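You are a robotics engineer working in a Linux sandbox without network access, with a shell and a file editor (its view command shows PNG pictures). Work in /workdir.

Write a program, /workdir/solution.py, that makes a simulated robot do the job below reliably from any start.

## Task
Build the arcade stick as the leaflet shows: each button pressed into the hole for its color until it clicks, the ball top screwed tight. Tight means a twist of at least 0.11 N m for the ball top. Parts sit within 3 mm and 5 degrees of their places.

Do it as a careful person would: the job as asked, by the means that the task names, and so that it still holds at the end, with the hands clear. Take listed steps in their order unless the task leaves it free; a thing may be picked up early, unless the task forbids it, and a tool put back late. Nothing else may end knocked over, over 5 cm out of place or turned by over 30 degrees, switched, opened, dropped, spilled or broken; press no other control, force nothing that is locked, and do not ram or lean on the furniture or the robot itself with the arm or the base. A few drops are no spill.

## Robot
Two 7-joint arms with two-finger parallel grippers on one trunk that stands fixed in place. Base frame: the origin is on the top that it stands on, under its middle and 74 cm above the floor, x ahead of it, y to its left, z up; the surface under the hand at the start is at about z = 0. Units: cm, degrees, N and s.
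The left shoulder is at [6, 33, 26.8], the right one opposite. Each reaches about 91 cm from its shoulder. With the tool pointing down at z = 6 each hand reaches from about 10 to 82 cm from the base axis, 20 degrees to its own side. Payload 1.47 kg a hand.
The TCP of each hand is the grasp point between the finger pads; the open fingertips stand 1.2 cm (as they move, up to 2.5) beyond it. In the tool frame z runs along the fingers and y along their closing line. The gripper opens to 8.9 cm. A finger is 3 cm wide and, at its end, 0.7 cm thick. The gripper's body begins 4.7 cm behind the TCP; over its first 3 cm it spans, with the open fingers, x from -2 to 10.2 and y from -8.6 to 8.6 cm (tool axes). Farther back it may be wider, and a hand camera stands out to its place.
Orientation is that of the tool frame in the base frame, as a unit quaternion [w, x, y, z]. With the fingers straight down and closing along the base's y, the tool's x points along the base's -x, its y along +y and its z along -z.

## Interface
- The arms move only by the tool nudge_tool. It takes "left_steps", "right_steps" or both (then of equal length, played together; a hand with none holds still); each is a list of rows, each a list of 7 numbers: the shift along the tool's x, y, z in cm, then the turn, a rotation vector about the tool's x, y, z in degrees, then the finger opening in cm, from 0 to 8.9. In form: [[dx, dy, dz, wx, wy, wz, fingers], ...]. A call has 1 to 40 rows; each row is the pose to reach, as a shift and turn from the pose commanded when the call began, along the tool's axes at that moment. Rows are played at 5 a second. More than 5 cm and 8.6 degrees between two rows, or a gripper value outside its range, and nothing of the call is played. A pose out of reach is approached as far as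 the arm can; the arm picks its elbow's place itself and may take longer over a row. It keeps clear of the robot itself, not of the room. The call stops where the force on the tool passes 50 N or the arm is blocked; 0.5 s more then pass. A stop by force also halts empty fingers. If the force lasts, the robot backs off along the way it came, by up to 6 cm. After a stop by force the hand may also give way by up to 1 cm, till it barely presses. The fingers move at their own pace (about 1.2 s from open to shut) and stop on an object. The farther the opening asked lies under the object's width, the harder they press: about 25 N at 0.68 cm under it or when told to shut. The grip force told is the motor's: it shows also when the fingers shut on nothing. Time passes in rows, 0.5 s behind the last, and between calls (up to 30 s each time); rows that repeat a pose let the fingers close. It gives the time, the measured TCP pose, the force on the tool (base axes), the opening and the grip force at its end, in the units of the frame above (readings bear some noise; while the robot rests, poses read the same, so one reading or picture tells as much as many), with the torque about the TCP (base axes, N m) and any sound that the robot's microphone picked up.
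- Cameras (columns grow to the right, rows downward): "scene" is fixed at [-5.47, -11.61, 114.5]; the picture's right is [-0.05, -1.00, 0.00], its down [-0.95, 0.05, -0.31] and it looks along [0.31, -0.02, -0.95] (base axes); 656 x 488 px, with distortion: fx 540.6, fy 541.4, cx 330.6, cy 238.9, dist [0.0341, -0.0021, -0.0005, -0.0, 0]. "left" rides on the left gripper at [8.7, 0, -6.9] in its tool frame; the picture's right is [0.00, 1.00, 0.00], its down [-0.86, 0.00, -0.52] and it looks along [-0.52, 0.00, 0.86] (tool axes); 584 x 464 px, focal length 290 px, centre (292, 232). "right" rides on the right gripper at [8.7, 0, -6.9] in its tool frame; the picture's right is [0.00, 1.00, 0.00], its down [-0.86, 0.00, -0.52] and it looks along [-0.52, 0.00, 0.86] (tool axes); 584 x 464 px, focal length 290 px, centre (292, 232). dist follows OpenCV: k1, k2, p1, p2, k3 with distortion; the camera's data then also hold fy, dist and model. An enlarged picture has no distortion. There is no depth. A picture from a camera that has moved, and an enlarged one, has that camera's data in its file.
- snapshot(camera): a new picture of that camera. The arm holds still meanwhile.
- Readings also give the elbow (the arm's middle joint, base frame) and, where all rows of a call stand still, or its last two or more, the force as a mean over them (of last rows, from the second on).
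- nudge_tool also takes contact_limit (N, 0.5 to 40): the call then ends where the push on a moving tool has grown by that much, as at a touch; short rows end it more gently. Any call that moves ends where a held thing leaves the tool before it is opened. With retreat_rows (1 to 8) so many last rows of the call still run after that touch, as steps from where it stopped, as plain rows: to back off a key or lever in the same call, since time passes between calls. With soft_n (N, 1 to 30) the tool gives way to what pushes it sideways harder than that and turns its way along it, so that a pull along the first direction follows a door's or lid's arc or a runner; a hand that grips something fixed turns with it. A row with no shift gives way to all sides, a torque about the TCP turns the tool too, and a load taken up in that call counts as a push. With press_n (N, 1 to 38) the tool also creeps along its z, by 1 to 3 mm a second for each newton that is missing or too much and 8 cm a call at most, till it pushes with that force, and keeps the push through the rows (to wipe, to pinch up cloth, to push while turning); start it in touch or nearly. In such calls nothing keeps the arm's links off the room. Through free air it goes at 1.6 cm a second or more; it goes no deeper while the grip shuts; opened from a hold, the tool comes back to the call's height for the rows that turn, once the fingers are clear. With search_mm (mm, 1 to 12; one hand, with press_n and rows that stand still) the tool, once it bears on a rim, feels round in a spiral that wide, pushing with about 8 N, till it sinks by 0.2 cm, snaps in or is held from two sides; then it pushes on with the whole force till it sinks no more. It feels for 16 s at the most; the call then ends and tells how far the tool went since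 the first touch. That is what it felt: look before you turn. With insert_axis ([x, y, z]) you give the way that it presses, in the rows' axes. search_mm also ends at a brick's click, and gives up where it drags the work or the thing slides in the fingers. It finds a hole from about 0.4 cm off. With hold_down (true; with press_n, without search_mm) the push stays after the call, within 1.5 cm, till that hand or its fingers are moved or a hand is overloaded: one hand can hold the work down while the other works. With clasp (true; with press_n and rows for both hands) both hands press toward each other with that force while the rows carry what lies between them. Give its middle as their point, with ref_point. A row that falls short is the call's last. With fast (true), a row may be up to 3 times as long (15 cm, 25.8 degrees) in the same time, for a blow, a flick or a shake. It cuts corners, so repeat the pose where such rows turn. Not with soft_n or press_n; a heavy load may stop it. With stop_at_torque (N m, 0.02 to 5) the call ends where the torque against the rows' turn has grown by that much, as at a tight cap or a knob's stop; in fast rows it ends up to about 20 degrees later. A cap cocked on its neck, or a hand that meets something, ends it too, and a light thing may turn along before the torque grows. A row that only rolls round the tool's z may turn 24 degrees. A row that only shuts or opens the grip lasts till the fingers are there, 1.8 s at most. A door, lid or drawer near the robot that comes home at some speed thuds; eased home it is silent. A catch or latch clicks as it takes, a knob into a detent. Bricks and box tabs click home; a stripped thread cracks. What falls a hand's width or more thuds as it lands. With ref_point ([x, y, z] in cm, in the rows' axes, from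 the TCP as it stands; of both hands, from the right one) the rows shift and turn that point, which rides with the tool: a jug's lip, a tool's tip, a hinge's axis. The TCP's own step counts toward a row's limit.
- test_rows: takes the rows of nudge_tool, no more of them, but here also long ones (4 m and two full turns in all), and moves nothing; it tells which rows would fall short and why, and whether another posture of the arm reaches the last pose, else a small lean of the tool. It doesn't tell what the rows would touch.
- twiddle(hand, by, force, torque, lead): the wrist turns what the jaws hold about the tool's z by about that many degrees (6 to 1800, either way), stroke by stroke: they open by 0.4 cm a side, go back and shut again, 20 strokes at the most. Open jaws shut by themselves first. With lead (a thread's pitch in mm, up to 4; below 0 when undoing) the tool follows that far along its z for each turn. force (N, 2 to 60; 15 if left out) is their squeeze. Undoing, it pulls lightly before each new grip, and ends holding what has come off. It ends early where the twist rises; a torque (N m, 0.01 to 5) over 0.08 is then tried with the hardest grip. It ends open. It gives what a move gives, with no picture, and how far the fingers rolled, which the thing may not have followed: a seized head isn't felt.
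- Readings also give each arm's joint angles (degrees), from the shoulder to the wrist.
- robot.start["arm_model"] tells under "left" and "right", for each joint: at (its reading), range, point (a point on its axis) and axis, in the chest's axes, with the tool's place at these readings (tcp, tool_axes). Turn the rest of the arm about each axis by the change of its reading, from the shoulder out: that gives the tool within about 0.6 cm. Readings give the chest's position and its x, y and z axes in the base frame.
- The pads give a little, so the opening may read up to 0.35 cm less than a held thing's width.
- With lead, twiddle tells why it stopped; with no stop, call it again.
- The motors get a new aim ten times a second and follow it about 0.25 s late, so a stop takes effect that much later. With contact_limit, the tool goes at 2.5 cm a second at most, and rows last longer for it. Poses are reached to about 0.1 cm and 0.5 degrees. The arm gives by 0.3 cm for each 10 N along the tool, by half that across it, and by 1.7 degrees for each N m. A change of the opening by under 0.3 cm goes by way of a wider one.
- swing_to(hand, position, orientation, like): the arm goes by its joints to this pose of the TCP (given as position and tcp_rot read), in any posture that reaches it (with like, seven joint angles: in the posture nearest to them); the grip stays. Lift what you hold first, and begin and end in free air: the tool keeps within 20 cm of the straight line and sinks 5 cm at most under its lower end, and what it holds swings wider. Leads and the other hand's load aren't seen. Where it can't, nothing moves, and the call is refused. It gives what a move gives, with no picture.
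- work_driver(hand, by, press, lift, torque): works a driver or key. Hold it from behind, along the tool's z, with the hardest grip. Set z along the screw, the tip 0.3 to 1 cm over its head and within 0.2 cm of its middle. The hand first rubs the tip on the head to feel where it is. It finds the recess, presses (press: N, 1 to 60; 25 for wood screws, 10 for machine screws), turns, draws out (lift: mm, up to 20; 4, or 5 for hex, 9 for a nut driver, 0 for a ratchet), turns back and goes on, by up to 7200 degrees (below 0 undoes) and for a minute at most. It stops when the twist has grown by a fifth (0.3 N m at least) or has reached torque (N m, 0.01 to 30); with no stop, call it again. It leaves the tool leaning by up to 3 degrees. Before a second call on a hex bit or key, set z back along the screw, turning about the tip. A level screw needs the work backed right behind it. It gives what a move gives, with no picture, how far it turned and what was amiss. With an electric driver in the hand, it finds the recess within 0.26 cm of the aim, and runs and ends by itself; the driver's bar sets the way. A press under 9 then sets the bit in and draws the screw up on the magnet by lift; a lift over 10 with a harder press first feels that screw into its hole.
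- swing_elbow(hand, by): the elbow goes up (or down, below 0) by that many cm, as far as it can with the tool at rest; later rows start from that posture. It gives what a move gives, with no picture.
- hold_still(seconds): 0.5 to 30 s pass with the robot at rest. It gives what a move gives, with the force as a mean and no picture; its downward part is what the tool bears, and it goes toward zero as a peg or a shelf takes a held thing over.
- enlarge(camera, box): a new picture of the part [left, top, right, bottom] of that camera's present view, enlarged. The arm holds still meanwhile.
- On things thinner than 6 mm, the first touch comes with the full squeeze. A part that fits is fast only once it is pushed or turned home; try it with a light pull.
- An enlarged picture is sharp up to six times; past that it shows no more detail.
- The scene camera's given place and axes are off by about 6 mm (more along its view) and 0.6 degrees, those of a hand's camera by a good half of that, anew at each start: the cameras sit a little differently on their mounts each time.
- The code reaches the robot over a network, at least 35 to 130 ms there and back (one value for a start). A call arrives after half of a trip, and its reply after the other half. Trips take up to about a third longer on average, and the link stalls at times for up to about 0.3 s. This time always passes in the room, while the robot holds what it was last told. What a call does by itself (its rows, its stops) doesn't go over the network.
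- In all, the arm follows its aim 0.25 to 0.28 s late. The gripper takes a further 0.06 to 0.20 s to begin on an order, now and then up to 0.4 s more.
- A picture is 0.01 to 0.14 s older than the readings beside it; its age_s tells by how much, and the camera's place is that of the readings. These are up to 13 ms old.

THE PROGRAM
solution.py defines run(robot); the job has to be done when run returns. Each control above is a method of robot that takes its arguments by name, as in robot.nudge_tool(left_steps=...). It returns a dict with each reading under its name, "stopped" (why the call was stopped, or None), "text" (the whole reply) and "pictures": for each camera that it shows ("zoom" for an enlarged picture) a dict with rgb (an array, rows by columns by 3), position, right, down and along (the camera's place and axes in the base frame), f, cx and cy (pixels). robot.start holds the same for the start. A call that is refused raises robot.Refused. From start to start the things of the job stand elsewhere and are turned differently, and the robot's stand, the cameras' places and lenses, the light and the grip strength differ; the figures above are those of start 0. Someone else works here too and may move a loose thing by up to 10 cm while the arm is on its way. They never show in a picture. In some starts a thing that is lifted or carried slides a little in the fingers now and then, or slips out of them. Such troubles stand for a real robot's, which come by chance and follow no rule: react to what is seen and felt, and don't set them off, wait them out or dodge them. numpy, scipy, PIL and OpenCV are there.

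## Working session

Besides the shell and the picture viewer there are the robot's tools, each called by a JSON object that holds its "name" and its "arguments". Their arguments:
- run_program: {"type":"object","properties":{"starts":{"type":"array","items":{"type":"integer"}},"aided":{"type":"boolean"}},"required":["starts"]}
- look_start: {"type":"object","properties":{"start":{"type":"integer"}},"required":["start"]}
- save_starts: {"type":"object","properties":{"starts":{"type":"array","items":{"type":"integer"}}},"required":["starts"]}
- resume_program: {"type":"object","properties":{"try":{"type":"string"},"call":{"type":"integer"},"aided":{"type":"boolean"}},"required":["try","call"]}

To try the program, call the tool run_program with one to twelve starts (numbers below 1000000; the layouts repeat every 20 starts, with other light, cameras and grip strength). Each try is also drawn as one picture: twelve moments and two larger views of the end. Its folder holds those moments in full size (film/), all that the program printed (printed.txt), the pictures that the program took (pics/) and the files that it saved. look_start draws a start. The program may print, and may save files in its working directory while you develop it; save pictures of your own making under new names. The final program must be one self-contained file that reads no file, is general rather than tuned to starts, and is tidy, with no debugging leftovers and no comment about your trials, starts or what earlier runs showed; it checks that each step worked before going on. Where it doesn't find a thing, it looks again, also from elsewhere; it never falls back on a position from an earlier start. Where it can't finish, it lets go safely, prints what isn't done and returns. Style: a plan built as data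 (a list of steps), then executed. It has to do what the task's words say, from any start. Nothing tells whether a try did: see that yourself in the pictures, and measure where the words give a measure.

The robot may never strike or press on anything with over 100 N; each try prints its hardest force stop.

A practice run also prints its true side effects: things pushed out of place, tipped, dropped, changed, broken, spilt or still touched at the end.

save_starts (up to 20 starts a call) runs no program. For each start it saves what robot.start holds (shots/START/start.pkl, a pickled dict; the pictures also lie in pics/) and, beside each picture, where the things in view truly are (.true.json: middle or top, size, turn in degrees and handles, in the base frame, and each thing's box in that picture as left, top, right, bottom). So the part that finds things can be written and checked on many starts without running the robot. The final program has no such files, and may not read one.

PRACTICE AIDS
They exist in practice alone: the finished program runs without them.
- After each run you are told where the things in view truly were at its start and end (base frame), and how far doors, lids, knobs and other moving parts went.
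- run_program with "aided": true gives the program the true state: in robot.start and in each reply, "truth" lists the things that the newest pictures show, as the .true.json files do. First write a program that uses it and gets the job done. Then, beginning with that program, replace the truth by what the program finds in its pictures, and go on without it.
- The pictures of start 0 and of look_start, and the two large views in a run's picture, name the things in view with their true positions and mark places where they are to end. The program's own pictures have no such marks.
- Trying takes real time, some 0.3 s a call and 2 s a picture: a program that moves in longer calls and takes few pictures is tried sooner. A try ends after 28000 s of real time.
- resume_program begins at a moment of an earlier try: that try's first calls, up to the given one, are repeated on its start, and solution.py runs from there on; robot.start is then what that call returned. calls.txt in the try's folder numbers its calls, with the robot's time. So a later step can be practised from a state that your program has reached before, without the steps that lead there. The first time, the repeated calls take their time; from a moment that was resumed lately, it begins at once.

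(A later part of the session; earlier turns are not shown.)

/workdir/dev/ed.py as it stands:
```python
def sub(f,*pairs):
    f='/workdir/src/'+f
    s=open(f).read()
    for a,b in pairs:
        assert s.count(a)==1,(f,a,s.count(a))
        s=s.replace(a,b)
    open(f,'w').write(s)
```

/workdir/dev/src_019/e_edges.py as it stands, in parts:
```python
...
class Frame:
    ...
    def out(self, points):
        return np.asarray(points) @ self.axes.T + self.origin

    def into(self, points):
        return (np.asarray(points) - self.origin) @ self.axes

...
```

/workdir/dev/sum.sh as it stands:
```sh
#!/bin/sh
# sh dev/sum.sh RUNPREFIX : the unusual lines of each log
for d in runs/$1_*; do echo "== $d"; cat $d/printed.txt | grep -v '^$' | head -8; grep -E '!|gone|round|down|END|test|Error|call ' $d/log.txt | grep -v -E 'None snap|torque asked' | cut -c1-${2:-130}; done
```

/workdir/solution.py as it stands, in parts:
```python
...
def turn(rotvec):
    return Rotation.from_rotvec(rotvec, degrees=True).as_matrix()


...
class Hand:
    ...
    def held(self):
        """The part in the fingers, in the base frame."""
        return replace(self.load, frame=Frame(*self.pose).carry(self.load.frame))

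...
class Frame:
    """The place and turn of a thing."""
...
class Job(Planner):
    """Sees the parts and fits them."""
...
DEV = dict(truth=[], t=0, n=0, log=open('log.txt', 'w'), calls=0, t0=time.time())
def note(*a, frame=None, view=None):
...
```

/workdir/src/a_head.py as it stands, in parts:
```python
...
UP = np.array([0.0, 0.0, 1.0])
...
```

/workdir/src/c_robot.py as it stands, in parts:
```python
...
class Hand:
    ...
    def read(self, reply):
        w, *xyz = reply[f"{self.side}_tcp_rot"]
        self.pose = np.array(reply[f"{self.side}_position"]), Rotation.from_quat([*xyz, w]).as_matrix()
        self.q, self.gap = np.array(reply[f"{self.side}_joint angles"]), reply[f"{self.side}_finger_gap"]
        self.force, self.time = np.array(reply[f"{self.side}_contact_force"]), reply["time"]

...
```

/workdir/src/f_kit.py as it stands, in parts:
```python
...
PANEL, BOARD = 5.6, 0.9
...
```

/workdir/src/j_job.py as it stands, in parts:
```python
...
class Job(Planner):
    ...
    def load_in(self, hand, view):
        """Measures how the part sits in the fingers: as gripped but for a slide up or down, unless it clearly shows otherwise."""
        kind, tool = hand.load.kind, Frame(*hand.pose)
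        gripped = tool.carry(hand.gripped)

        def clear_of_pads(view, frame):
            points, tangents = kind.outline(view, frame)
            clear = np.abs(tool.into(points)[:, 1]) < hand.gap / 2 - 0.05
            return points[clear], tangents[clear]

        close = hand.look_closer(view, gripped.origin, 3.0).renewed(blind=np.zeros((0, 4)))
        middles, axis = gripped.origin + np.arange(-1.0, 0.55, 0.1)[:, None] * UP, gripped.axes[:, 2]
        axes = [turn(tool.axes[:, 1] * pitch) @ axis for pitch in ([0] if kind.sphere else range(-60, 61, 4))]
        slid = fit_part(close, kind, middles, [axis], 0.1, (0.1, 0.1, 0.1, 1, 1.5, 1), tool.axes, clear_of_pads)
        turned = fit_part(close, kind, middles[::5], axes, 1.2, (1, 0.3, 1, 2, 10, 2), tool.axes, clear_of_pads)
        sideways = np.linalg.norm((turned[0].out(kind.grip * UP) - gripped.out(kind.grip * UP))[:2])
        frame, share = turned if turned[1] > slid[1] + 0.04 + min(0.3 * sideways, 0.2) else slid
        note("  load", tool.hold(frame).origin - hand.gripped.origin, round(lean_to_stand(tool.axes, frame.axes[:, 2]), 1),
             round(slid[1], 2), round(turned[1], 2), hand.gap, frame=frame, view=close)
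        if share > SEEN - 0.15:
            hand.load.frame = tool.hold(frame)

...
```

```bash
cd /workdir && cat > /tmp/e.py <<'EOF'
exec(open('dev/ed.py').read())
sub('j_job.py',
("clear = np.abs(tool.into(points)[:, 1]) < hand.gap / 2 - 0.05","clear = np.abs((points - frame.origin) @ tool.axes[:, 1]) < hand.gap / 2 - 0.05"),
('''        sideways = np.linalg.norm((turned[0].out(kind.grip * UP) - gripped.out(kind.grip * UP))[:2])
        frame, share = turned if turned[1] > slid[1] + 0.04 + min(0.3 * sideways, 0.2) else slid
''','''        crept = np.linalg.norm(turned[0].out(kind.grip * UP) - gripped.out(kind.grip * UP))
        frame, share = turned if turned[1] > slid[1] + 0.04 + min(0.25 * crept, 0.2) else slid
'''))
EOF
python /tmp/e.py; for f in runs/01[5-9]_*/log.txt runs/02*/log.txt; do if grep -q "slipped out" $f; then echo "== $f"; python - $f <<'EOF'
import sys,re
L=open(sys.argv[1]).read().split('\n')
for i,l in enumerate(L):
    if 'slipped out' in l:
        ex=[x for x in L[:i] if ' examine ' in x][-1]; gr=[x for x in L[:i] if ' grip ' in x][-1]
        col=ex.split()[2]
        nx=[x for x in L[i:] if ' again ' in x]
        j=L.index(nx[0]) if nx else len(L)
        af=[x for x in L[i:j] if ' examine ' in x]
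        print('   from',ex[:60],'| grip',gr.split()[0],'| slip',l.split()[0], '|',L[i-1].split()[1:3],'| then',af[-1][:90] if af else None)
EOF
fi; done; head -c 1500 runs/022_start118/calls.txt; grep -n "^16[01]" runs/022_start118/calls.txt | cut -c1-600
```

```text
== runs/016_start62/log.txt
   from 299/200   examine green [31.69 42.55  1.4 ] small button gre | grip 311/209 | slip 317/212 | ['call', 'swing_to'] | then 394/250   examine green [47.75 22.93  1.4 ] small button green 0.75 tilt 83 ERR [0.11 0.02
== runs/016_start67/log.txt
   from 358/242   examine teal [ 34.55 -64.17   1.4 ] big button tea | grip 369/250 | slip 371/251 | ['grip', '3.28'] | then 442/288   examine teal [ 32.92 -69.9    1.4 ] big button teal 0.88 tilt 180 ERR [-0.03  0.
== runs/019_start63/log.txt
   from 439/295   examine yellow [ 52.14 -23.82   1.4 ] big button y | grip 449/303 | slip 455/307 | ['call', 'swing_to'] | then 551/353   examine yellow [ 24.38 -44.03   1.4 ] big button yellow 0.94 tilt 1 ERR [-0.12  
== runs/020_start103/log.txt
   from 549/347   examine teal [ 23.77 -37.38   2.25] big button tea | grip 559/355 | slip 1230/668 | ['call', 'swing_to'] | then 1335/717   examine teal [ 38.12 -37.11   2.3 ] big button teal 0.87 tilt 1 ERR [ 0.66 -0.2
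   from 1500/851   examine yellow [ 52.58 -24.31   1.4 ] big button  | grip 1511/859 | slip 1602/901 | ['call', 'swing_to'] | then 2352/1271   examine purple [ 49.54 -30.61   1.4 ] big button purple 0.92 tilt 0 ERR [ 0.42
   from 2352/1271   examine purple [ 49.54 -30.61   1.4 ] big button | grip 2364/1279 | slip 2516/1354 | ['call', 'swing_to'] | then 2610/1399   examine purple [ 51.65 -43.48   1.4 ] big button purple 0.88 tilt 83 ERR [ 0.7
== runs/020_start113/log.txt
   from 106/52   examine white [55.12 18.71  1.4 ] small button whit | grip 119/61 | slip 448/215 | ['call', 'swing_to'] | then 540/257   examine white [34.29 34.57  1.41] small button white 0.87 tilt 1 ERR [ 0.01 -0.0
   from 1544/797   examine green [ 16.23 -11.87   1.4 ] small button | grip 1556/806 | slip 2018/1093 | ['call', 'swing_to'] | then 3367/1690   examine red [27.63 19.24  2.33] small button red 0.88 tilt 0 ERR [ 0.08  0.05 
   from 5475/2675   examine orange [ 16.37 -16.85   1.4 ] big button | grip 5487/2684 | slip 5860/2858 | ['call', 'swing_to'] | then 5956/2902   examine orange [ 34.7  -43.71   2.18] big button orange 0.92 tilt 0 ERR [ 0.07
   from 6128/3000   examine yellow [ 32.42 -33.99   2.29] big button | grip 6139/3008 | slip 6301/3083 | ['call', 'swing_to'] | then 6501/3175   examine yellow [ 27.76 -58.77   1.47] big button yellow 0.92 tilt 83 ERR [0.05
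== runs/021_start103/log.txt
   from 311/192   examine white [29.83 43.46  1.4 ] small button whi | grip 322/201 | slip 328/204 | ['call', 'swing_to'] | then 416/248   examine white [38.35 37.43  2.3 ] small button white 0.86 tilt 0 ERR [ 0.03 -0.0
== runs/021_start116/log.txt
   from 401/258   examine orange [16.05  4.95  1.4 ] big button oran | grip 414/266 | slip 419/269 | ['call', 'swing_to'] | then 513/311   examine orange [22.06 -7.37  2.3 ] big button orange 0.9 tilt 180 ERR [-0.07 -0.
== runs/021_start118/log.txt
   from 500/329   examine yellow [54.83 -6.98  1.4 ] big button yell | grip 510/337 | slip 513/338 | ['grip', '3.31'] | then 603/382   examine yellow [55.43 -9.78  1.4 ] big button yellow 0.84 tilt 83 ERR [-0.12  0.
== runs/022_start118/log.txt
   from 253/147   examine green [44.58 44.6   1.4 ] small button gre | grip 269/157 | slip 277/161 | ['call', 'swing_to'] | then 470/244   examine green [41.85 76.03  1.4 ] small button green 0.86 tilt 84 ERR [ 0.04 -0.
1 1.6 s nudge_tool
2 3.4 s nudge_tool
3 7.1 s swing_to
4 9.4 s swing_to
5 11.7 s swing_to
6 18.3 s swing_to
7 18.4 s snapshot
8 23.9 s swing_to
9 24.0 s snapshot
10 26.2 s swing_to
11 26.4 s snapshot
12 28.1 s swing_to
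13 28.2 s snapshot
14 30.7 s swing_to
15 33.0 s swing_to
16 35.3 s swing_to
17 38.6 s swing_to
18 43.1 s swing_to
19 43.2 s snapshot
20 48.7 s swing_to
21 48.8 s snapshot
22 51.1 s swing_to
23 51.2 s snapshot
24 52.9 s swing_to
25 53.0 s snapshot
26 65.8 s swing_to
27 67.6 s nudge_tool
28 71.7 s swing_to
29 71.8 s snapshot
30 73.3 s swing_to
31 78.6 s swing_to
32 78.8 s snapshot
33 80.3 s swing_to
34 83.5 s swing_to
35 83.6 s snapshot
36 87.7 s swing_to
37 89.8 s swing_to
38 92.1 s swing_to
39 94.3 s nudge_tool
40 97.4 s swing_to
41 100.2 s swing_to
42 100.3 s snapshot
43 102.3 s swing_to
44 106.4 s swing_to
45 106.5 s snapshot
46 107.9 s swing_to
47 111.1 s swing_to
48 111.2 s snapshot
49 113.9 s swing_to
50 116.4 s swing_to
51 116.5 s snapshot
52 116.8 s enlarge
53 119.9 s swing_to
54 121.1 s nudge_tool
55 122.6 s swing_to
56 122.7 s test_rows
57 122.8 s snapshot
58 123.0 s enlarge
59 123.9 s swing_to
60 126.7 s nudge_tool
61 128.9 s nudge_tool
62 131.5 s nudge_tool
63 132.4 s swing_to
64 134.6 s swing_to
65 136.7 s swing_to
66 136.8 s test_rows
67 137.0 s snapshot
68 137.3 s enlarge
69 138.7 s swing_to
70 138.8 s snapshot
71 139.0 s enlarge
72 140.2 s swing_to
73 144.2 s nudge_tool
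74 145.7 s nudge_tool
75 147.5 s nudge_tool
76 148.5 s swing_to
77 150.1 s nu160:160 275.6 s swing_to
161:161 276.7 s swing_to
```

```bash
cd /workdir && grep -c survey runs/021_start103/log.txt; cat dev/build.sh; cat > dev/x_move.py <<'EOF'

# ---- DEV: falsify the belief, as if the thing had been moved
def _off(frame, dx, dy, yaw): return Frame(frame.origin + [dx, dy, 0], turn(UP * yaw) @ frame.axes)
_done = set()
def _once(job, n, tag):
    if len(job.room.fitted) == n and tag not in _done:
        _done.add(tag); note('  !! FAKE', tag); return True
_pick, _find, _let_go = Job.pick, Job.find, Job.let_go
def pick(self, *a):
    hand = _pick(self, *a)
    if _once(self, 1, 'case while carrying'): self.room.case = _off(self.room.case, -4, 6, 0)
    if _once(self, 12, 'case while carrying washer'): self.room.case = _off(self.room.case, 2, -2.5, 8)
    return hand
def find(self, *a):
    if _once(self, 3, 'case before find'): self.room.case = _off(self.room.case, 3, -7, 12)
    if _once(self, 5, 'leaflet before find'): self.room.leaflet = _off(self.room.leaflet, 3, 7, 8)
    if _once(self, 9, 'case by one pitch'): self.room.case = _off(self.room.case, 0, 3.9, 0)
    return _find(self, *a)
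def let_go(self, hand):
    on_case = hand.held().frame.origin[2] > PANEL
    _let_go(self, hand)
    for n, d in ((7, (-3, -4.5, 0)), (14, (2.5, 4, 0))):
        if on_case and _once(self, n, f'case after let go {n}'):
            self.room.case, self.target = _off(self.room.case, *d), _off(self.target, *d)
            self.room.parts[-1].frame = _off(self.room.parts[-1].frame, *d)
Job.pick, Job.find, Job.let_go = pick, find, let_go
EOF
sh dev/build.sh dev/x_move.py && python -c "import ast;ast.parse(open('solution.py').read())" && cat src/f_kit.py
```

```text
1
cd /workdir; cat src/*.py dev/hooks.py "$@" > solution.py; python3 -m pyflakes solution.py 2>/dev/null | grep -v -e redefinition; python3 -c "import solution"


# ---------------------------------------------------------------- the kit

PANEL, BOARD = 5.6, 0.9
CASE_HALF = np.array([9.5, 14.0])
HOLES = np.array([(u, v, PANEL) for row in ([6.7] * 4, [0.4, 1.7, 1.7, 1.1], [-3.8, -2.5, -2.5, -3.1])
                  for u, v in zip(row, [0.6, -3.3, -7.2, -11.1])])
HOLE_RADII = [1.2] * 4 + [1.5] * 8
SHAFT, SHAFT_TOP = np.array([-1.2, 8.5, PANEL]), 9.3
BOARD_OUTLINE = rectangle(10, 10, BOARD, 0.4)
PAGE_HALF, PAGE_HEIGHT, PAGE_UP = 21.0, 29.7, unit([1, 0, 3 ** 0.5])
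LEAFLET_DEPTH, LEAFLET_FOOT, PROP_HALF = 19.3, 0.3, 13.0      # the page leans on a prop, and both stand on a flat foot
ON_TABLE = [9, 9, 1e-3, 1e-3, 1e-3, 20]
MOUNT_SLACK, POSE_NOISE = [0.3, 0.3, 0.4, 0.35, 0.35, 0.35], np.array([0.04, 0.04, 0.04, 0.08, 0.08, 0.08])


def on_page(right, up):
    """A point of the page in the leaflet's frame, whose origin lies under the middle of the lower edge."""
    return np.multiply.outer(right, [0, -1, 0]) + np.multiply.outer(up, PAGE_UP) + 0.6 * UP


PAGE_RIM = polyline(on_page(PAGE_HALF * np.array([-1, 1, 1, -1, -1]), PAGE_HEIGHT * np.array([0, 0, 1, 1, 0])), 0.7)
CASE_RIM = rectangle(*CASE_HALF, PANEL, 0.6)


def case_outline(filled=()):
    return joined([CASE_RIM] + [circle(HOLES[k], UP, HOLE_RADII[k], 32) for k in range(len(HOLES)) if k not in filled])


def find_case(views, yaws=range(0, 360, 2), filled=()):
    """The case's frame, and the share of its outline that lies on edges."""
    outline = case_outline(filled)
    fits = [(*fit_frame(views, rigid(outline), frame, ON_TABLE, (4, 3, 2.5)), score)
            for frame, score in outline_places(views, outline, 0.06, yaws, 3)]
    return max(fits, key=lambda fit: fit[1] + 3 * fit[2])[:2]


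def shows_case_at(view, case):
    return fit_frame([view], rigid(case_outline()), case, [0.1] * 6, (5, 3, 2.5))[1] > 0.6


def find_leaflet(views, before=None):
    """The leaflet's frame, and the share of its rim that lies on edges. It is sought by its lower edge: white paper
    behind it, bare wood before and beside it. Once it has been found, it is sought only at and near that place."""
    layers = from_above(views, 0, lambda view: view.share("wood") - view.share("white"))
    wood = polyline([(1.5, 21.7, 0), (-0.6, 21.7, 0), (-0.6, -21.7, 0), (1.5, -21.7, 0)], 0.3)[0]
    paper = polyline([(1.5, 20.3, 0), (0.6, 20.3, 0), (0.6, -20.3, 0), (1.5, -20.3, 0)], 0.3)[0]
    points, weights = np.vstack([wood, paper]), np.r_[np.ones(len(wood)), -np.ones(len(paper))][:, None]
    places = [frame for frame, _ in best_places(layers, lambda axes: (points @ axes.T, weights), range(-60, 61), 5)]
    places = places[:1] if before is None else [before] + [
        frame for frame in places if np.linalg.norm(frame.origin - before.origin) < 13 and abs(before.step_to(frame)[5]) < 30]
    return max((fit_frame(views, rigid(PAGE_RIM), frame, ON_TABLE, (8, 6, 4, 2.5)) for frame in places), key=lambda fit: fit[1])


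def calibrate(views, case):
    """Fits the cameras' mounts and the case's place together; gives the case and the views that agree with it."""
    cameras = list({id(view.camera): view.camera for view in views}.values())
    outline, used = rigid(case_outline()), []
    firm = np.diag(np.r_[ON_TABLE, MOUNT_SLACK * len(cameras)] ** -2.0)
    pull = -firm @ np.concatenate([np.zeros(6)] + [camera.mount for camera in cameras])
    for view in (view.renewed() for view in views):
        seen, share = fit_frame([view], outline, best_shifts(view, outline, [case], 1.5)[0][1], [1] * 6, (5, 4, 3, 2, 2))
        points, gain, _ = edges_near(view, *outline(view, seen), 2)
        if share > 0.85 and len(points) > 150:
            by_case = motion_rows(points, gain, case.origin)
            by_mount = -motion_rows(points, gain, view.position) @ np.kron(np.eye(2), view.axes)
            rows = np.hstack([by_case] + [by_mount * (camera is view.camera) for camera in cameras])
            weighted = np.linalg.solve(np.eye(len(rows)) + by_mount * POSE_NOISE ** 2 @ by_mount.T, rows).T
            firm, pull = firm + weighted @ rows, pull + weighted @ by_case @ case.step_to(seen)
            used.append(view)
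    step = np.linalg.solve(firm, pull)
    for camera, change in zip(cameras, step[6:].reshape(-1, 6)):
        camera.mount = camera.mount + change
    return case.moved(step[:6]), used


def read_leaflet(view, leaflet):
    """The colour for each hole, from the page's picture of the case from above; None if it is not legible."""
    pitch = 0.05
    right, up = np.meshgrid(np.arange(-PAGE_HALF, PAGE_HALF, pitch), np.arange(PAGE_HEIGHT, 0, -pitch))
    points = leaflet.out(on_page(right, up))
    page = cv2.remap(view.logs, view.project(points).astype(np.float32), None, cv2.INTER_LINEAR)
    seen = view.shows(points) & ((view.position - leaflet.origin) @ leaflet.axes @ np.cross(PAGE_UP, [0, 1, 0]) > 10)
    if not seen.any():
        return None
    paper = np.percentile(page[seen], 80, axis=0)
    dark = seen & (page.mean(-1) < paper.mean() - 0.7)
    for contour in cv2.findContours(dark.astype(np.uint8), cv2.RETR_EXTERNAL, cv2.CHAIN_APPROX_NONE)[0]:
        left, top, wide, high = cv2.boundingRect(contour)
        if wide * pitch > 6 and cv2.contourArea(contour) > 0.85 * wide * high \
                and abs(wide / high - CASE_HALF[1] / CASE_HALF[0]) < 0.15:
            cells = np.rint([top, left] + (1 - HOLES[:, :2] / CASE_HALF) / 2 * [high, wide]).astype(int)
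            colours = [colour_of(tint(page[r - 2:r + 3, c - 2:c + 3]).mean((0, 1)), hole_kind(hole))
                       for hole, (r, c) in enumerate(cells)]
            if all(colours):
                return colours
    return None
```

{"name": "run_program", "arguments": {"starts": [117,106,113], "aided": true}}

```text
start 117: the program ran to its end; ended at 1654 s after 885 calls; force stops 0; side effects: none; picture: runs/023_start117/film.png
truly, at the start (base frame, cm): arcade stick case middle [31.5, 0.0, 4.7], turned -90.0 degrees; dust washer middle [31.5, 21.5, 1.9], turned -90.0 degrees; shaft cover middle [17.8, 15.8, 1.3], turned 46.0 degrees; ball top middle [16.7, 21.3, 1.7], turned -55.0 degrees; big teal button middle [49.2, -28.2, 1.4], turned 175.0 degrees; big orange button middle [16.7, 0.3, 1.4], turned -32.0 degrees; big yellow button middle [32.8, -33.6, 2.3], turned 65.0 degrees; big purple button middle [46.8, -35.7, 1.4], turned 160.0 degrees; big purple button middle [22.0, -46.5, 1.4], turned -91.0 degrees; big teal button middle [36.9, -44.6, 1.4], turned 178.0 degrees; big orange button middle [14.2, -25.6, 1.4], turned -18.0 degrees; small white button middle [18.0, 34.0, 1.4], turned -171.0 degrees; small red button middle [36.5, 44.4, 1.4], turned -124.0 degrees; small green button middle [47.9, 26.5, 1.4], turned 24.0 degrees; small white button middle [46.4, 32.3, 1.4], turned 30.0 degrees; leaflet middle [57.4, -0.1, 13.3], turned -91.0 degrees
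truly, at the end (base frame, cm): arcade stick case middle [31.5, 0.0, 4.7], turned -90.0 degrees; dust washer middle [30.3, 8.5, 5.7], turned -129.0 degrees; shaft cover middle [30.3, 8.5, 7.1], turned -21.0 degrees; ball top middle [30.3, 8.5, 10.0], turned -72.0 degrees; big teal button middle [29.0, -7.2, 5.0], turned -53.0 degrees; big orange button middle [28.4, -11.1, 5.0], turned -13.0 degrees; big yellow button middle [33.2, -7.2, 5.0], turned 85.0 degrees; big purple button middle [29.0, -3.3, 5.0], turned 172.0 degrees; big yellow button middle [27.7, 0.6, 5.0], turned 41.0 degrees; big purple button middle [32.6, -11.1, 5.0], turned 100.0 degrees; big teal button middle [31.9, 0.6, 5.0], turned -50.0 degrees; big orange button middle [33.2, -3.3, 5.0], turned 28.0 degrees; small white button middle [38.2, -11.1, 5.0], turned -49.0 degrees; small red button middle [38.2, -3.3, 5.0], turned 178.0 degrees; small green button middle [38.2, -7.2, 5.0], turned -17.0 degrees; small white button middle [38.2, 0.6, 5.0], turned 155.0 degrees

start 106: the program ran to its end; ended at 1463 s after 818 calls; force stops 0; side effects: none; picture: runs/023_start106/film.png
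truly, at the start (base frame, cm): arcade stick case middle [31.5, 20.0, 4.7], turned -90.0 degrees; dust washer middle [31.5, 41.5, 1.9], turned -90.0 degrees; shaft cover middle [21.5, 62.6, 1.3], turned -76.0 degrees; ball top middle [17.7, 45.8, 1.7], turned -127.0 degrees; big teal button middle [49.1, -2.8, 1.4], turned -83.0 degrees; big purple button middle [55.5, -6.5, 1.4], turned 124.0 degrees; big yellow button middle [34.3, -25.6, 1.4], turned -71.0 degrees; big purple button middle [38.0, -8.0, 2.3], turned -90.0 degrees; small white button middle [16.8, 58.8, 1.4], turned 87.0 degrees; small red button middle [44.5, 37.6, 1.4], turned 117.0 degrees; small green button middle [34.0, 63.5, 1.4], turned -84.0 degrees; small white button middle [44.7, 52.7, 1.4], turned 58.0 degrees; leaflet middle [58.5, 27.8, 13.3], turned -92.0 degrees; big button board middle [31.5, -8.0, 0.5], turned -90.0 degrees; stick parts board middle [31.5, 48.0, 1.2], turned -90.0 degrees; pink record cloth middle [63.4, -24.5, 1.5], its own corners [[56.5, -17.5, 0.1], [60.8, -24.8, 0.1], [65.7, -38.7, 0.2], [58.2, -23.7, 2.4]], 27% lying open
truly, at the end (base frame, cm): arcade stick case middle [31.5, 20.0, 4.7], turned -90.0 degrees; dust washer middle [30.3, 28.5, 5.7], turned 55.0 degrees; shaft cover middle [30.3, 28.5, 7.1], turned -155.0 degrees; ball top middle [30.3, 28.5, 10.0], turned 126.0 degrees; big teal button middle [31.9, 20.6, 5.0], turned -125.0 degrees; big yellow button middle [27.7, 20.6, 5.0], turned -154.0 degrees; big purple button middle [32.6, 8.9, 5.0], turned 139.0 degrees; big yellow button middle [33.2, 12.8, 5.0], turned -26.0 degrees; big purple button middle [29.0, 16.7, 5.0], turned 49.0 degrees; big orange button middle [33.2, 16.7,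 5.0], turned -142.0 degrees; small white button middle [38.2, 8.9, 5.0], turned 86.0 degrees; small red button middle [38.2, 16.7, 5.0], turned -101.0 degrees; small green button middle [38.2, 12.8, 5.0], turned -176.0 degrees; small white button middle [38.2, 20.6, 5.0], turned 4.0 degrees

start 113: the program ran to its end; ended at 2536 s after 1425 calls; force stops 0; side effects: none; picture: runs/023_start113/film.png
truly, at the start (base frame, cm): arcade stick case middle [31.5, -10.0, 4.7], turned -90.0 degrees; dust washer middle [31.5, 11.5, 1.9], turned -90.0 degrees; shaft cover middle [17.7, 19.3, 1.3], turned 101.0 degrees; ball top middle [19.0, 25.5, 1.7], turned 24.0 degrees; big orange button middle [16.7, -17.0, 1.4], turned 115.0 degrees; big yellow button middle [52.3, -37.1, 1.4], turned -8.0 degrees; big purple button middle [45.2, -37.5, 1.4], turned 23.0 degrees; big purple button middle [28.6, -57.1, 1.4], turned -43.0 degrees; big teal button middle [24.4, -50.1, 1.6], turned -3.0 degrees; big orange button middle [34.9, -43.2, 2.3], turned 4.0 degrees; small white button middle [55.0, 19.1, 1.4], turned 19.0 degrees; small red button middle [17.5, -1.8, 1.4], turned -14.0 degrees; small green button middle [16.2, -11.6, 1.4], turned -164.0 degrees; small white button middle [34.0, 34.4, 1.4], turned 104.0 degrees; big button board middle [31.5, -38.0, 0.5], turned -90.0 degrees; stick parts board middle [31.5, 18.0, 1.2], turned -90.0 degrees
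truly, at the end (base frame, cm): arcade stick case middle [31.5, -10.0, 4.7], turned -90.0 degrees; dust washer middle [30.3, -1.5, 5.7], turned 74.0 degrees; shaft cover middle [30.3, -1.5, 7.1], turned 75.0 degrees; ball top middle [30.3, -1.5, 10.6], turned -38.0 degrees; big teal button middle [31.9, -9.4, 5.0], turned 41.0 degrees; big orange button middle [33.2, -13.3, 5.0], turned 71.0 degrees; big yellow button middle [33.2, -17.2, 5.0], turned -8.0 degrees; big purple button middle [32.6, -21.1, 5.0], turned 81.0 degrees; big yellow button middle [27.7, -9.4, 5.0], turned -85.0 degrees; big purple button middle [29.0, -13.3, 5.0], turned -41.0 degrees; big teal button middle [29.0, -17.2, 5.0], turned 107.0 degrees; big orange button middle [28.4, -21.1, 5.0], turned -39.0 degrees; small white button middle [38.2, -9.4, 5.0], turned -176.0 degrees; small red button middle [38.2, -13.3, 5.0], turned -43.0 degrees; small green button middle [38.2, -17.2, 5.0], turned -62.0 degrees; small white button middle [38.2, -21.1, 5.0], turned 29.0 degrees
Not done: ball top screwed tight: none is to be found within reach
```

```bash
cd /workdir && sh dev/build.sh && sh dev/sum.sh 023 135 | cut -c1-135; awk '/ball top screwed/{f=1} f' runs/023_start113/log.txt | grep -v refused | cut -c1-170 | head -90
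```

```text
== runs/023_start106
177/101   !! FAKE case while carrying 
179/105   ! the case is not where it was 
223/126   round [31.44 20.09  0.  ] 0.99 0.92 [('red', array([  9.79, -22.77,   1.4 ]), 1.0), ('white', array([38.31, 24.09,  7.  ]), 3
237/134   ! it has shifted in the fingers 
306/185   !! FAKE case before find 
311/189   ! the case is not where it was 
389/225   round [31.47 20.01  0.  ] 0.99 0.92 [('teal', array([27.83, 20.28,  7.  ]), 1.0), ('red', array([14.16, 11.29,  1.4 ]), 1.0)]
494/300   !! FAKE leaflet before find 
612/390   !! FAKE case after let go 7 
710/438   round [31.44 20.03  0.  ] 0.85 0.94 [('purple', array([32.55,  9.28,  7.  ]), 3.0)] 
777/482   !! FAKE case by one pitch 
802/500   ! the case is not where it was 
847/521   round [31.45 20.08  0.  ] 0.98 0.89 [('white', array([-6.31, 13.5 ,  1.4 ]), 1.0), ('purple', array([32.38, 10.78,  7.  ]), 1
992/626   !! FAKE case while carrying washer 
998/631   ! the case is not where it was 
1044/652   round [31.43 20.08  0.  ] 0.9 0.92 [('teal', array([32.36, 18.52,  7.  ]), 1.0), ('purple', array([29.68, 15.  ,  7.  ]), 2.
1180/750   !! FAKE case after let go 14 
1191/757     call twiddle the jaws are shut, and hold nothing None 
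1276/798   round [31.45 20.01  0.  ] 0.96 0.92 [('red', array([30.96, 30.84,  7.  ]), 1.0), ('red', array([74.05, -2.58,  1.4 ]), 1.0),
1463/818 END real 2182 cpu 171 
== runs/023_start113
Not done: ball top screwed tight: none is to be found within reach
170/96   !! FAKE case while carrying 
176/102   ! the case is not where it was 
229/125   round [ 31.48 -10.     0.  ] 0.97 0.93 [('orange', array([ 15.02, -39.13,   1.4 ]), 1.0)] 
312/180   !! FAKE case before find 
318/184   ! the case is not where it was 
402/221   round [ 31.46 -10.03   0.  ] 0.98 0.9 [] 
491/285   !! FAKE leaflet before find 
540/322   ! the leaflet is not where it was 
634/361   round [ 31.45 -10.03   0.  ] 0.93 0.93 [('orange', array([ 34.23, -11.29,   7.  ]), 1.0)] 
714/421   !! FAKE case after let go 7 
824/472   round [ 31.47 -10.03   0.  ] 0.91 0.89 [('purple', array([ 32.67, -20.56,   7.  ]), 3.0), ('white', array([38.6 , -0.73,  7. 
871/499   down [ 32.4 -33.6   0.9] 6 lean -24 [-0.04  0.01 -0.05] [-0.2 -0.8  0.5] right [-17.7  -8.9  -0.5 163.2  37.5  40.   39.5] 
916/534   !! FAKE case by one pitch 
944/553   ! the case is not where it was 
1001/579   round [ 31.39 -10.08   0.  ] 0.95 0.94 [('yellow', array([28.63, -7.87,  7.  ]), 1.0)] 
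1077/632   down [46.8 19.2  0. ] 0 lean 55 [ 0.01  0.06 -0.03] [ 0.  -1.   0.5] right [ 71.1  62.6  -3.   65.2 -53.9  74.8 125.6] 
1193/716   !! FAKE case while carrying washer 
1200/721   ! the case is not where it was 
1257/748   round [ 31.44 -10.08   0.  ] 0.99 0.91 [('white', array([ 25.57, -13.01,   7.  ]), 1.0), ('purple', array([-6.93, 22.28,  1.
1442/868   !! FAKE case after let go 14 
1460/884   ! it did not come down tight 
1465/888   gone red [32.86  2.57 10.58] 
1633/964   round [ 31.44 -10.07   0.  ] 0.85 0.88 [('red', array([28.64, -2.8 ,  7.  ]), 1.0), ('red', array([30.31,  1.38,  7.  ]), 2.
1764/1036   round [ 31.47 -10.01   0.  ] 0.95 0.89 [] 
2003/1153   round [ 31.44 -10.04   0.  ] 0.92 0.93 [('white', array([55.42, 50.25,  1.4 ]), 1.0)] 
2044/1177   gone red [-4.56 13.05  1.4 ] 
2179/1241   round [ 31.45 -10.06   0.  ] 0.97 0.93 [] 
2389/1352   round [ 31.43 -10.04   0.  ] 0.92 0.93 [] 
2527/1422   round [ 31.46 -10.04   0.  ] 0.97 0.88 [] 
2535/1425 END real 3532 cpu 413 
== runs/023_start117
168/96   !! FAKE case while carrying 
171/100   ! the case is not where it was 
215/122   round [31.54  0.13  0.  ] 0.99 0.93 [('white', array([38.06,  5.16,  7.  ]), 2.0), ('purple', array([51.22, 59.58,  1.4 ]), 1
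300/180   !! FAKE case before find 
342/203   ! the case is not where it was 
395/228   round [31.5  -0.04  0.  ] 0.99 0.95 [('red', array([74.47, 16.03,  1.4 ]), 1.0)] 
473/281   !! FAKE leaflet before find 
478/285   ! the leaflet is not where it was 
575/326   round [31.52  0.06  0.  ] 0.96 0.88 [('teal', array([28.94, -5.49,  7.  ]), 1.0)] 
722/422   !! FAKE case after let go 7 
838/476   round [31.53  0.08  0.  ] 0.92 0.9 [('purple', array([ 32.72, -10.47,   7.  ]), 3.0), ('white', array([ -6.68, -19.97,   1.4 
892/514   !! FAKE case by one pitch 
920/534   ! the case is not where it was 
977/560   round [31.49 -0.01  0.  ] 0.98 0.91 [('white', array([42.85, 61.07,  1.4 ]), 1.0)] 
1128/672   !! FAKE case while carrying washer 
1132/677   ! the case is not where it was 
1193/704   round [31.5   0.01  0.  ] 0.98 0.96 [('white', array([-6.53, 10.71,  1.4 ]), 1.0), ('red', array([22.58, 11.97,  7.  ]), 1.0
1360/814   !! FAKE case after let go 14 
1370/821     call twiddle the jaws are shut, and hold nothing None 
1476/867   round [31.53  0.05  0.  ] 0.94 0.92 [('red', array([30.49,  5.6 ,  7.  ]), 2.0), ('purple', array([29.9 , -1.59,  7.  ]), 1.
1654/885 END real 2547 cpu 193 
1355/814 ball top screwed tight 
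1360/818   examine red [18.9  25.72  1.4 ] ball top red 1.0 tilt 0 ERR [ 0.05  0.11 -0.17] ball top T0 #65
1367/822   bore 62 0 0.99 [-0.82  0.45  0.34] 0.02 tilt 62 ERR [ 0.02  0.1  -0.09] ball top T0 #66
1383/829   bore 74 89 1.0 [-0.91 -0.32  0.26] 0.09 tilt 74 ERR [-0.05  0.02 -0.1 ] ball top T0 #67
1392/834   bore 61 -151 0.94 [ 0.64 -0.75 -0.15] 0.01 tilt 61 ERR [-0.07 -0.04 -0.16] ball top T0 #68
1396/838   bore 61 -90 0.99 [ 0.37 -0.   -0.93] 0.03 tilt 61 ERR [-0.06 -0.03 -0.14] ball top T0 #69
1413/846   bore 9 162 1.0 [ 0.53 -0.84 -0.12] 0.01 tilt 9 ERR [ 0.04  0.03 -0.2 ] ball top T0 #70
1421/852   again [-0.02 -0.03 -0.01] 1.0 tilt 0 ERR [ 0.02  0.07 -0.18] ball top T0 #71
1426/854   pick right 2.1 lean 0 [ 0.02 -0.02 -0.05] [77.6 39.1 -0.2 95.5  0.6 45.4 76.9] 
1428/855   grip 3.44 [ 0.02 -0.02 -0.03] 
1433/860   case [0.15 0.12 0.  ] 0.74 
1433/861   load [-0.04 -0.1  -0.03] -0.3 0.95 0.95 3.44 tilt 0 ERR [ 0.1   0.08 -0.1 ] ball top T1 #72
1435/863   case [ 0.15  0.15 -0.  ] 0.73 
1435/864   load [-0.06 -0.09 -0.03] -0.3 0.98 0.98 3.44 tilt 0 ERR [ 0.07  0.06 -0.1 ] ball top T1 #73
1439/866   lead 0.4 0.32 [-0.02  0.01 -0.32] [ 53.9  -4.4  -1.7 141.4   0.1  42.7 112.4] 
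1442/868   !! FAKE case after let go 14 
1460/884   ! it did not come down tight 
1465/888   gone red [32.86  2.57 10.58] 
1488/898   examine red [73.61  9.51  1.4 ] small button None 0.58 tilt 89 ERR [ 16.15 -19.67   0.04] blue dish towel TNone #74
1497/903   examine red [27.92 -0.64  7.  ] shaft cover None 0.64 tilt 50 ERR [-3.19  0.23  0.71] shaft cover T0 #75
1516/911   examine red [27.92 -0.64  7.  ] shaft cover None 0.65 tilt 56 ERR [-1.03  1.09  0.5 ] shaft cover T0 #76
1522/915   examine red [ 37.52 -12.28   7.  ] shaft cover red 0.68 tilt 36 ERR [-0.31  1.43  2.84] small red button T0 #77
1544/925   examine red [73.61  9.51  1.4 ] shaft cover None 0.56 tilt 52 ERR [35.35 18.52 -2.61] small white button T0 #78
1633/964   round [ 31.44 -10.07   0.  ] 0.85 0.88 [('red', array([28.64, -2.8 ,  7.  ]), 1.0), ('red', array([30.31,  1.38,  7.  ]), 2.0), ('red', array([28.69,  2.36,  7
1638/968   examine red [28.69  2.36  7.  ] shaft cover None 0.67 tilt 85 ERR [-1.59  3.99  0.75] shaft cover T0 #79
1643/972   examine red [30.31  1.38  7.  ] shaft cover None 0.69 tilt 89 ERR [ 0.31  1.99 -0.23] shaft cover T0 #80
1647/976   examine red [32.86 -2.19  7.  ] shaft cover None 0.62 tilt 45 ERR [ 2.88 -0.24 -0.31] shaft cover T0 #81
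1652/980   examine red [28.64 -2.8   7.  ] shaft cover red 0.7 tilt 90 ERR [-0.43 -0.56  0.2 ] shaft cover T0 #82
1657/984   examine red [33.39 -2.09  7.  ] shaft cover None 0.53 tilt 41 ERR [ 2.05 -0.7  -0.16] shaft cover T0 #83
1661/988   examine red [31.62 -3.6   7.  ] shaft cover None 0.54 tilt 68 ERR [ 2.18 -1.97  0.38] shaft cover T0 #84
1666/992   examine red [28.69  2.36  7.  ] shaft cover None 0.67 tilt 70 ERR [-2.09  4.4   0.55] dust washer T0 #85
1671/996   examine red [33.42 -5.27  7.  ] shaft cover None 0.49 tilt 72 ERR [1.38 3.47 2.21] big teal button T0 #86
1764/1036   round [ 31.47 -10.01   0.  ] 0.95 0.89 [] 
1769/1040   examine red [30.27  2.24  7.  ] shaft cover None 0.59 tilt 56 ERR [-0.07  3.48  0.25] shaft cover T0 #87
1774/1044   examine red [29.34 -3.29  7.  ] shaft cover None 0.57 tilt 27 ERR [-0.38 -1.09  0.12] dust washer T0 #88
1783/1048   examine red [32.73 -3.54  7.  ] shaft cover None 0.59 tilt 29 ERR [ 1.11  0.1  -0.65] dust washer T0 #89
1788/1052   examine red [28.95 -0.1   7.  ] shaft cover None 0.51 tilt 84 ERR [-0.36  2.11  0.81] shaft cover T0 #90
1797/1056   examine red [33.42 -5.27  7.  ] shaft cover None 0.43 tilt 78 ERR [1.2  3.21 1.93] big teal button T0 #91
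1802/1060   examine red [31.62 -3.6   7.  ] shaft cover None 0.53 tilt 78 ERR [ 1.45 -2.49 -0.05] shaft cover T0 #92
1821/1068   examine red [29.65  2.8   7.  ] shaft cover None 0.62 tilt 49 ERR [-0.41  3.56  0.47] dust washer T0 #93
1827/1072   examine red [31.31  0.07  7.  ] shaft cover None 0.66 tilt 89 ERR [ 1.52  2.75 -0.53] shaft cover T0 #94
1827/1072 ball top screwed tight 
1846/1080   examine red [31.31  0.07  7.  ] shaft cover red 0.69 tilt 88 ERR [0.65 0.14 0.01] dust washer T0 #95
1865/1088   examine red [28.69  2.36  7.  ] shaft cover None 0.65 tilt 54 ERR [-1.39  3.39  0.65] dust washer T0 #96
1871/1092   examine red [31.53  0.06  7.  ] shaft cover None 0.59 tilt 63 ERR [0.71 1.39 0.22] shaft cover T0 #97
1882/1098   examine red [73.61  9.51  1.4 ] shaft cover None 0.63 tilt 29 ERR [36.25 18.71 -3.29] small white button T0 #98
1894/1104   examine red [33.42 -5.27  7.  ] shaft cover None 0.54 tilt 72 ERR [ 2.27 -3.1  -0.38] shaft cover T0 #99
1899/1108   examine red [29.34 -3.29  7.  ] shaft cover red 0.72 tilt 90 ERR [ 0.17 -1.48  0.95] shaft cover T0 #100
1906/1112   examine red [30.47  2.73  7.  ] shaft cover None 0.6 tilt 77 ERR [ 0.29  4.44 -0.11] shaft cover T0 #101
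1911/1116   examine red [32.34 -3.67  7.  ] shaft cover None 0.53 tilt 89 ERR [ 1.19 -1.72  0.27] shaft cover T0 #102
2003/1153   round [ 31.44 -10.04   0.  ] 0.92 0.93 [('white', array([55.42, 50.25,  1.4 ]), 1.0)] 
2008/1157   examine red [30.07  2.    7.  ] shaft cover None 0.66 tilt 50 ERR [-0.31  2.4  -0.1 ] shaft cover T0 #103
2026/1165   examine red [31.62 -3.6   7.  ] shaft cover None 0.67 tilt 90 ERR [ 0.43 -1.32  0.85] shaft cover T0 #104
2033/1169   examine red [28.7  -0.31  7.  ] shaft cover None 0.59 tilt 90 ERR [-1.03  1.73 -0.16] shaft cover T0 #105
2038/1173   examine red [28.17 -2.77  7.  ] shaft cover None 0.51 tilt 82 ERR [-2.69 -0.24 -0.01] shaft cover T0 #106
2044/1177   gone red [-4.56 13.05  1.4 ] 
2061/1186   examine red [28.17 -2.77  7.  ] shaft cover None 0.62 tilt 90 ERR [-1.73 -1.13  0.65] shaft cover T0 #107
2068/1190   examine red [28.05  2.05  7.  ] shaft cover None 0.57 tilt 79 ERR [-2.34  4.72  0.53] dust washer T0 #108
2092/1202   examine red [73.61  9.51  1.4 ] small button None 0.54 tilt 90 ERR [36.54 18.5  -2.91] small white button T0 #109
2179/1241   round [ 31.45 -10.06   0.  ] 0.97 0.93 [] 
2195/1248   examine red [27.88 -3.81  7.  ] shaft cover None 0.57 tilt 91 ERR [-2.65 -1.17  0.29] shaft cover T0 #110
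2202/1252   examine red [28.91  1.22  7.  ] shaft cover None 0.69 tilt 50 ERR [-0.54  1.67  0.25] shaft cover T0 #111
2208/1256   examine red [30.79  2.57  7.  ] shaft cover None 0.64 tilt 53 ERR [1.66 4.16 0.18] dust washer T0 #112
2214/1260   examine red [33.42 -5.27  7.  ] shaft cover None 0.43 tilt 50 ERR [2.2  2.88 1.64] big teal button T0 #113
2221/1264   examine red [32.49 -2.4   7.  ] shaft cover None 0.62 tilt 44 ERR [ 2.51 -0.34  0.28] shaft cover T0 #114
2229/1268   examine red [31.62 -3.6   7.  ] shaft cover None 0.55 tilt 90 ERR [ 1.05 -1.75  0.09] shaft cover T0 #115
2234/1272   examine red [28.16 -2.86  7.  ] shaft cover None 0.58 tilt 50 ERR [-2.37 -1.04  1.08] shaft cover T0 #116
2238/1276   examine red [31.53  0.06  7.  ] shaft cover None 0.65 tilt 58 ERR [1.04 0.59 0.13] shaft cover T0 #117
2238/1276 ball top screwed tight 
2246/1280   examine red [28.16 -2.86  7.  ] shaft cover red 0.67 tilt 88 ERR [-0.68 -0.56  0.03] shaft cover T0 #118
2264/1289   examine red [73.61  9.51  1.4 ] shaft cover None 0.56 tilt 52 ERR [35.17 18.9  -2.39] small white button T0 #119
2275/1295   examine red [28.05  2.05  7.  ] shaft cover None 0.52 tilt 89 ERR [-1.35  4.38  0.76] shaft cover T0 #120
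2280/1299   examine red [33.42 -5.27  7.  ] shaft cover None 0.48 tilt 85 ERR [ 3.35 -3.43 -0.17] dust washer T0 #121
2287/1303   examine red [32.88 -2.38  7.  ] shaft cover None 0.63 tilt 53 ERR [ 1.36 -0.56  0.35] shaft cover T0 #122
2294/1307   examine red [31.62 -3.6   7.  ] shaft cover None 0.54 tilt 86 ERR [ 2.04 -1.11  0.42] shaft cover T0 #123
2298/1311   examine red [31.53  0.06  7.  ] shaft cover None 0.76 tilt 89 ERR [ 0.57  1.85 -0.52] shaft cover T0 #124
2304/1315   examine red [29.8   0.57  7.  ] shaft cover None 0.53 tilt 87 ERR [0.45 2.32 0.23] shaft cover T0 #125
2389/1352   round [ 31.43 -10.04   0.  ] 0.92 0.93 [] 
2406/1359   examine red [27.84  1.94  7.  ] shaft cover red 0.67 tilt 53 ERR [-1.7   3.44 -0.46] shaft cover T0 #126
2418/1366   examine red [73.61  9.51  1.4 ] shaft cover None 0.67 tilt 3 ERR [36.1  19.22 -2.75] small white button T0 #127
2429/1373   examine red [33.42 -5.27  7.  ] shaft cover None 0.47 tilt 49 ERR [ 1.86 -3.56  0.41] shaft cover T0 #128
2434/1377   examine red [31.62 -3.6   7.  ] shaft cover None 0.58 tilt 27 ERR [-0.04 -0.09 -0.01] dust washer T0 #129
2439/1381   examine red [28.16 -2.86  7.  ] shaft cover None 0.6 tilt 90 ERR [-1.99 -0.97  0.43] shaft cover T0 #130
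2443/1385   examine red [31.53  0.06  7.  ] shaft cover None 0.65 tilt 49 ERR [1.84 1.91 0.64] shaft cover T0 #131
2527/1422   round [ 31.46 -10.04   0.  ] 0.97 0.88 [] 
2535/1425 END real 3532 cpu 413 
```

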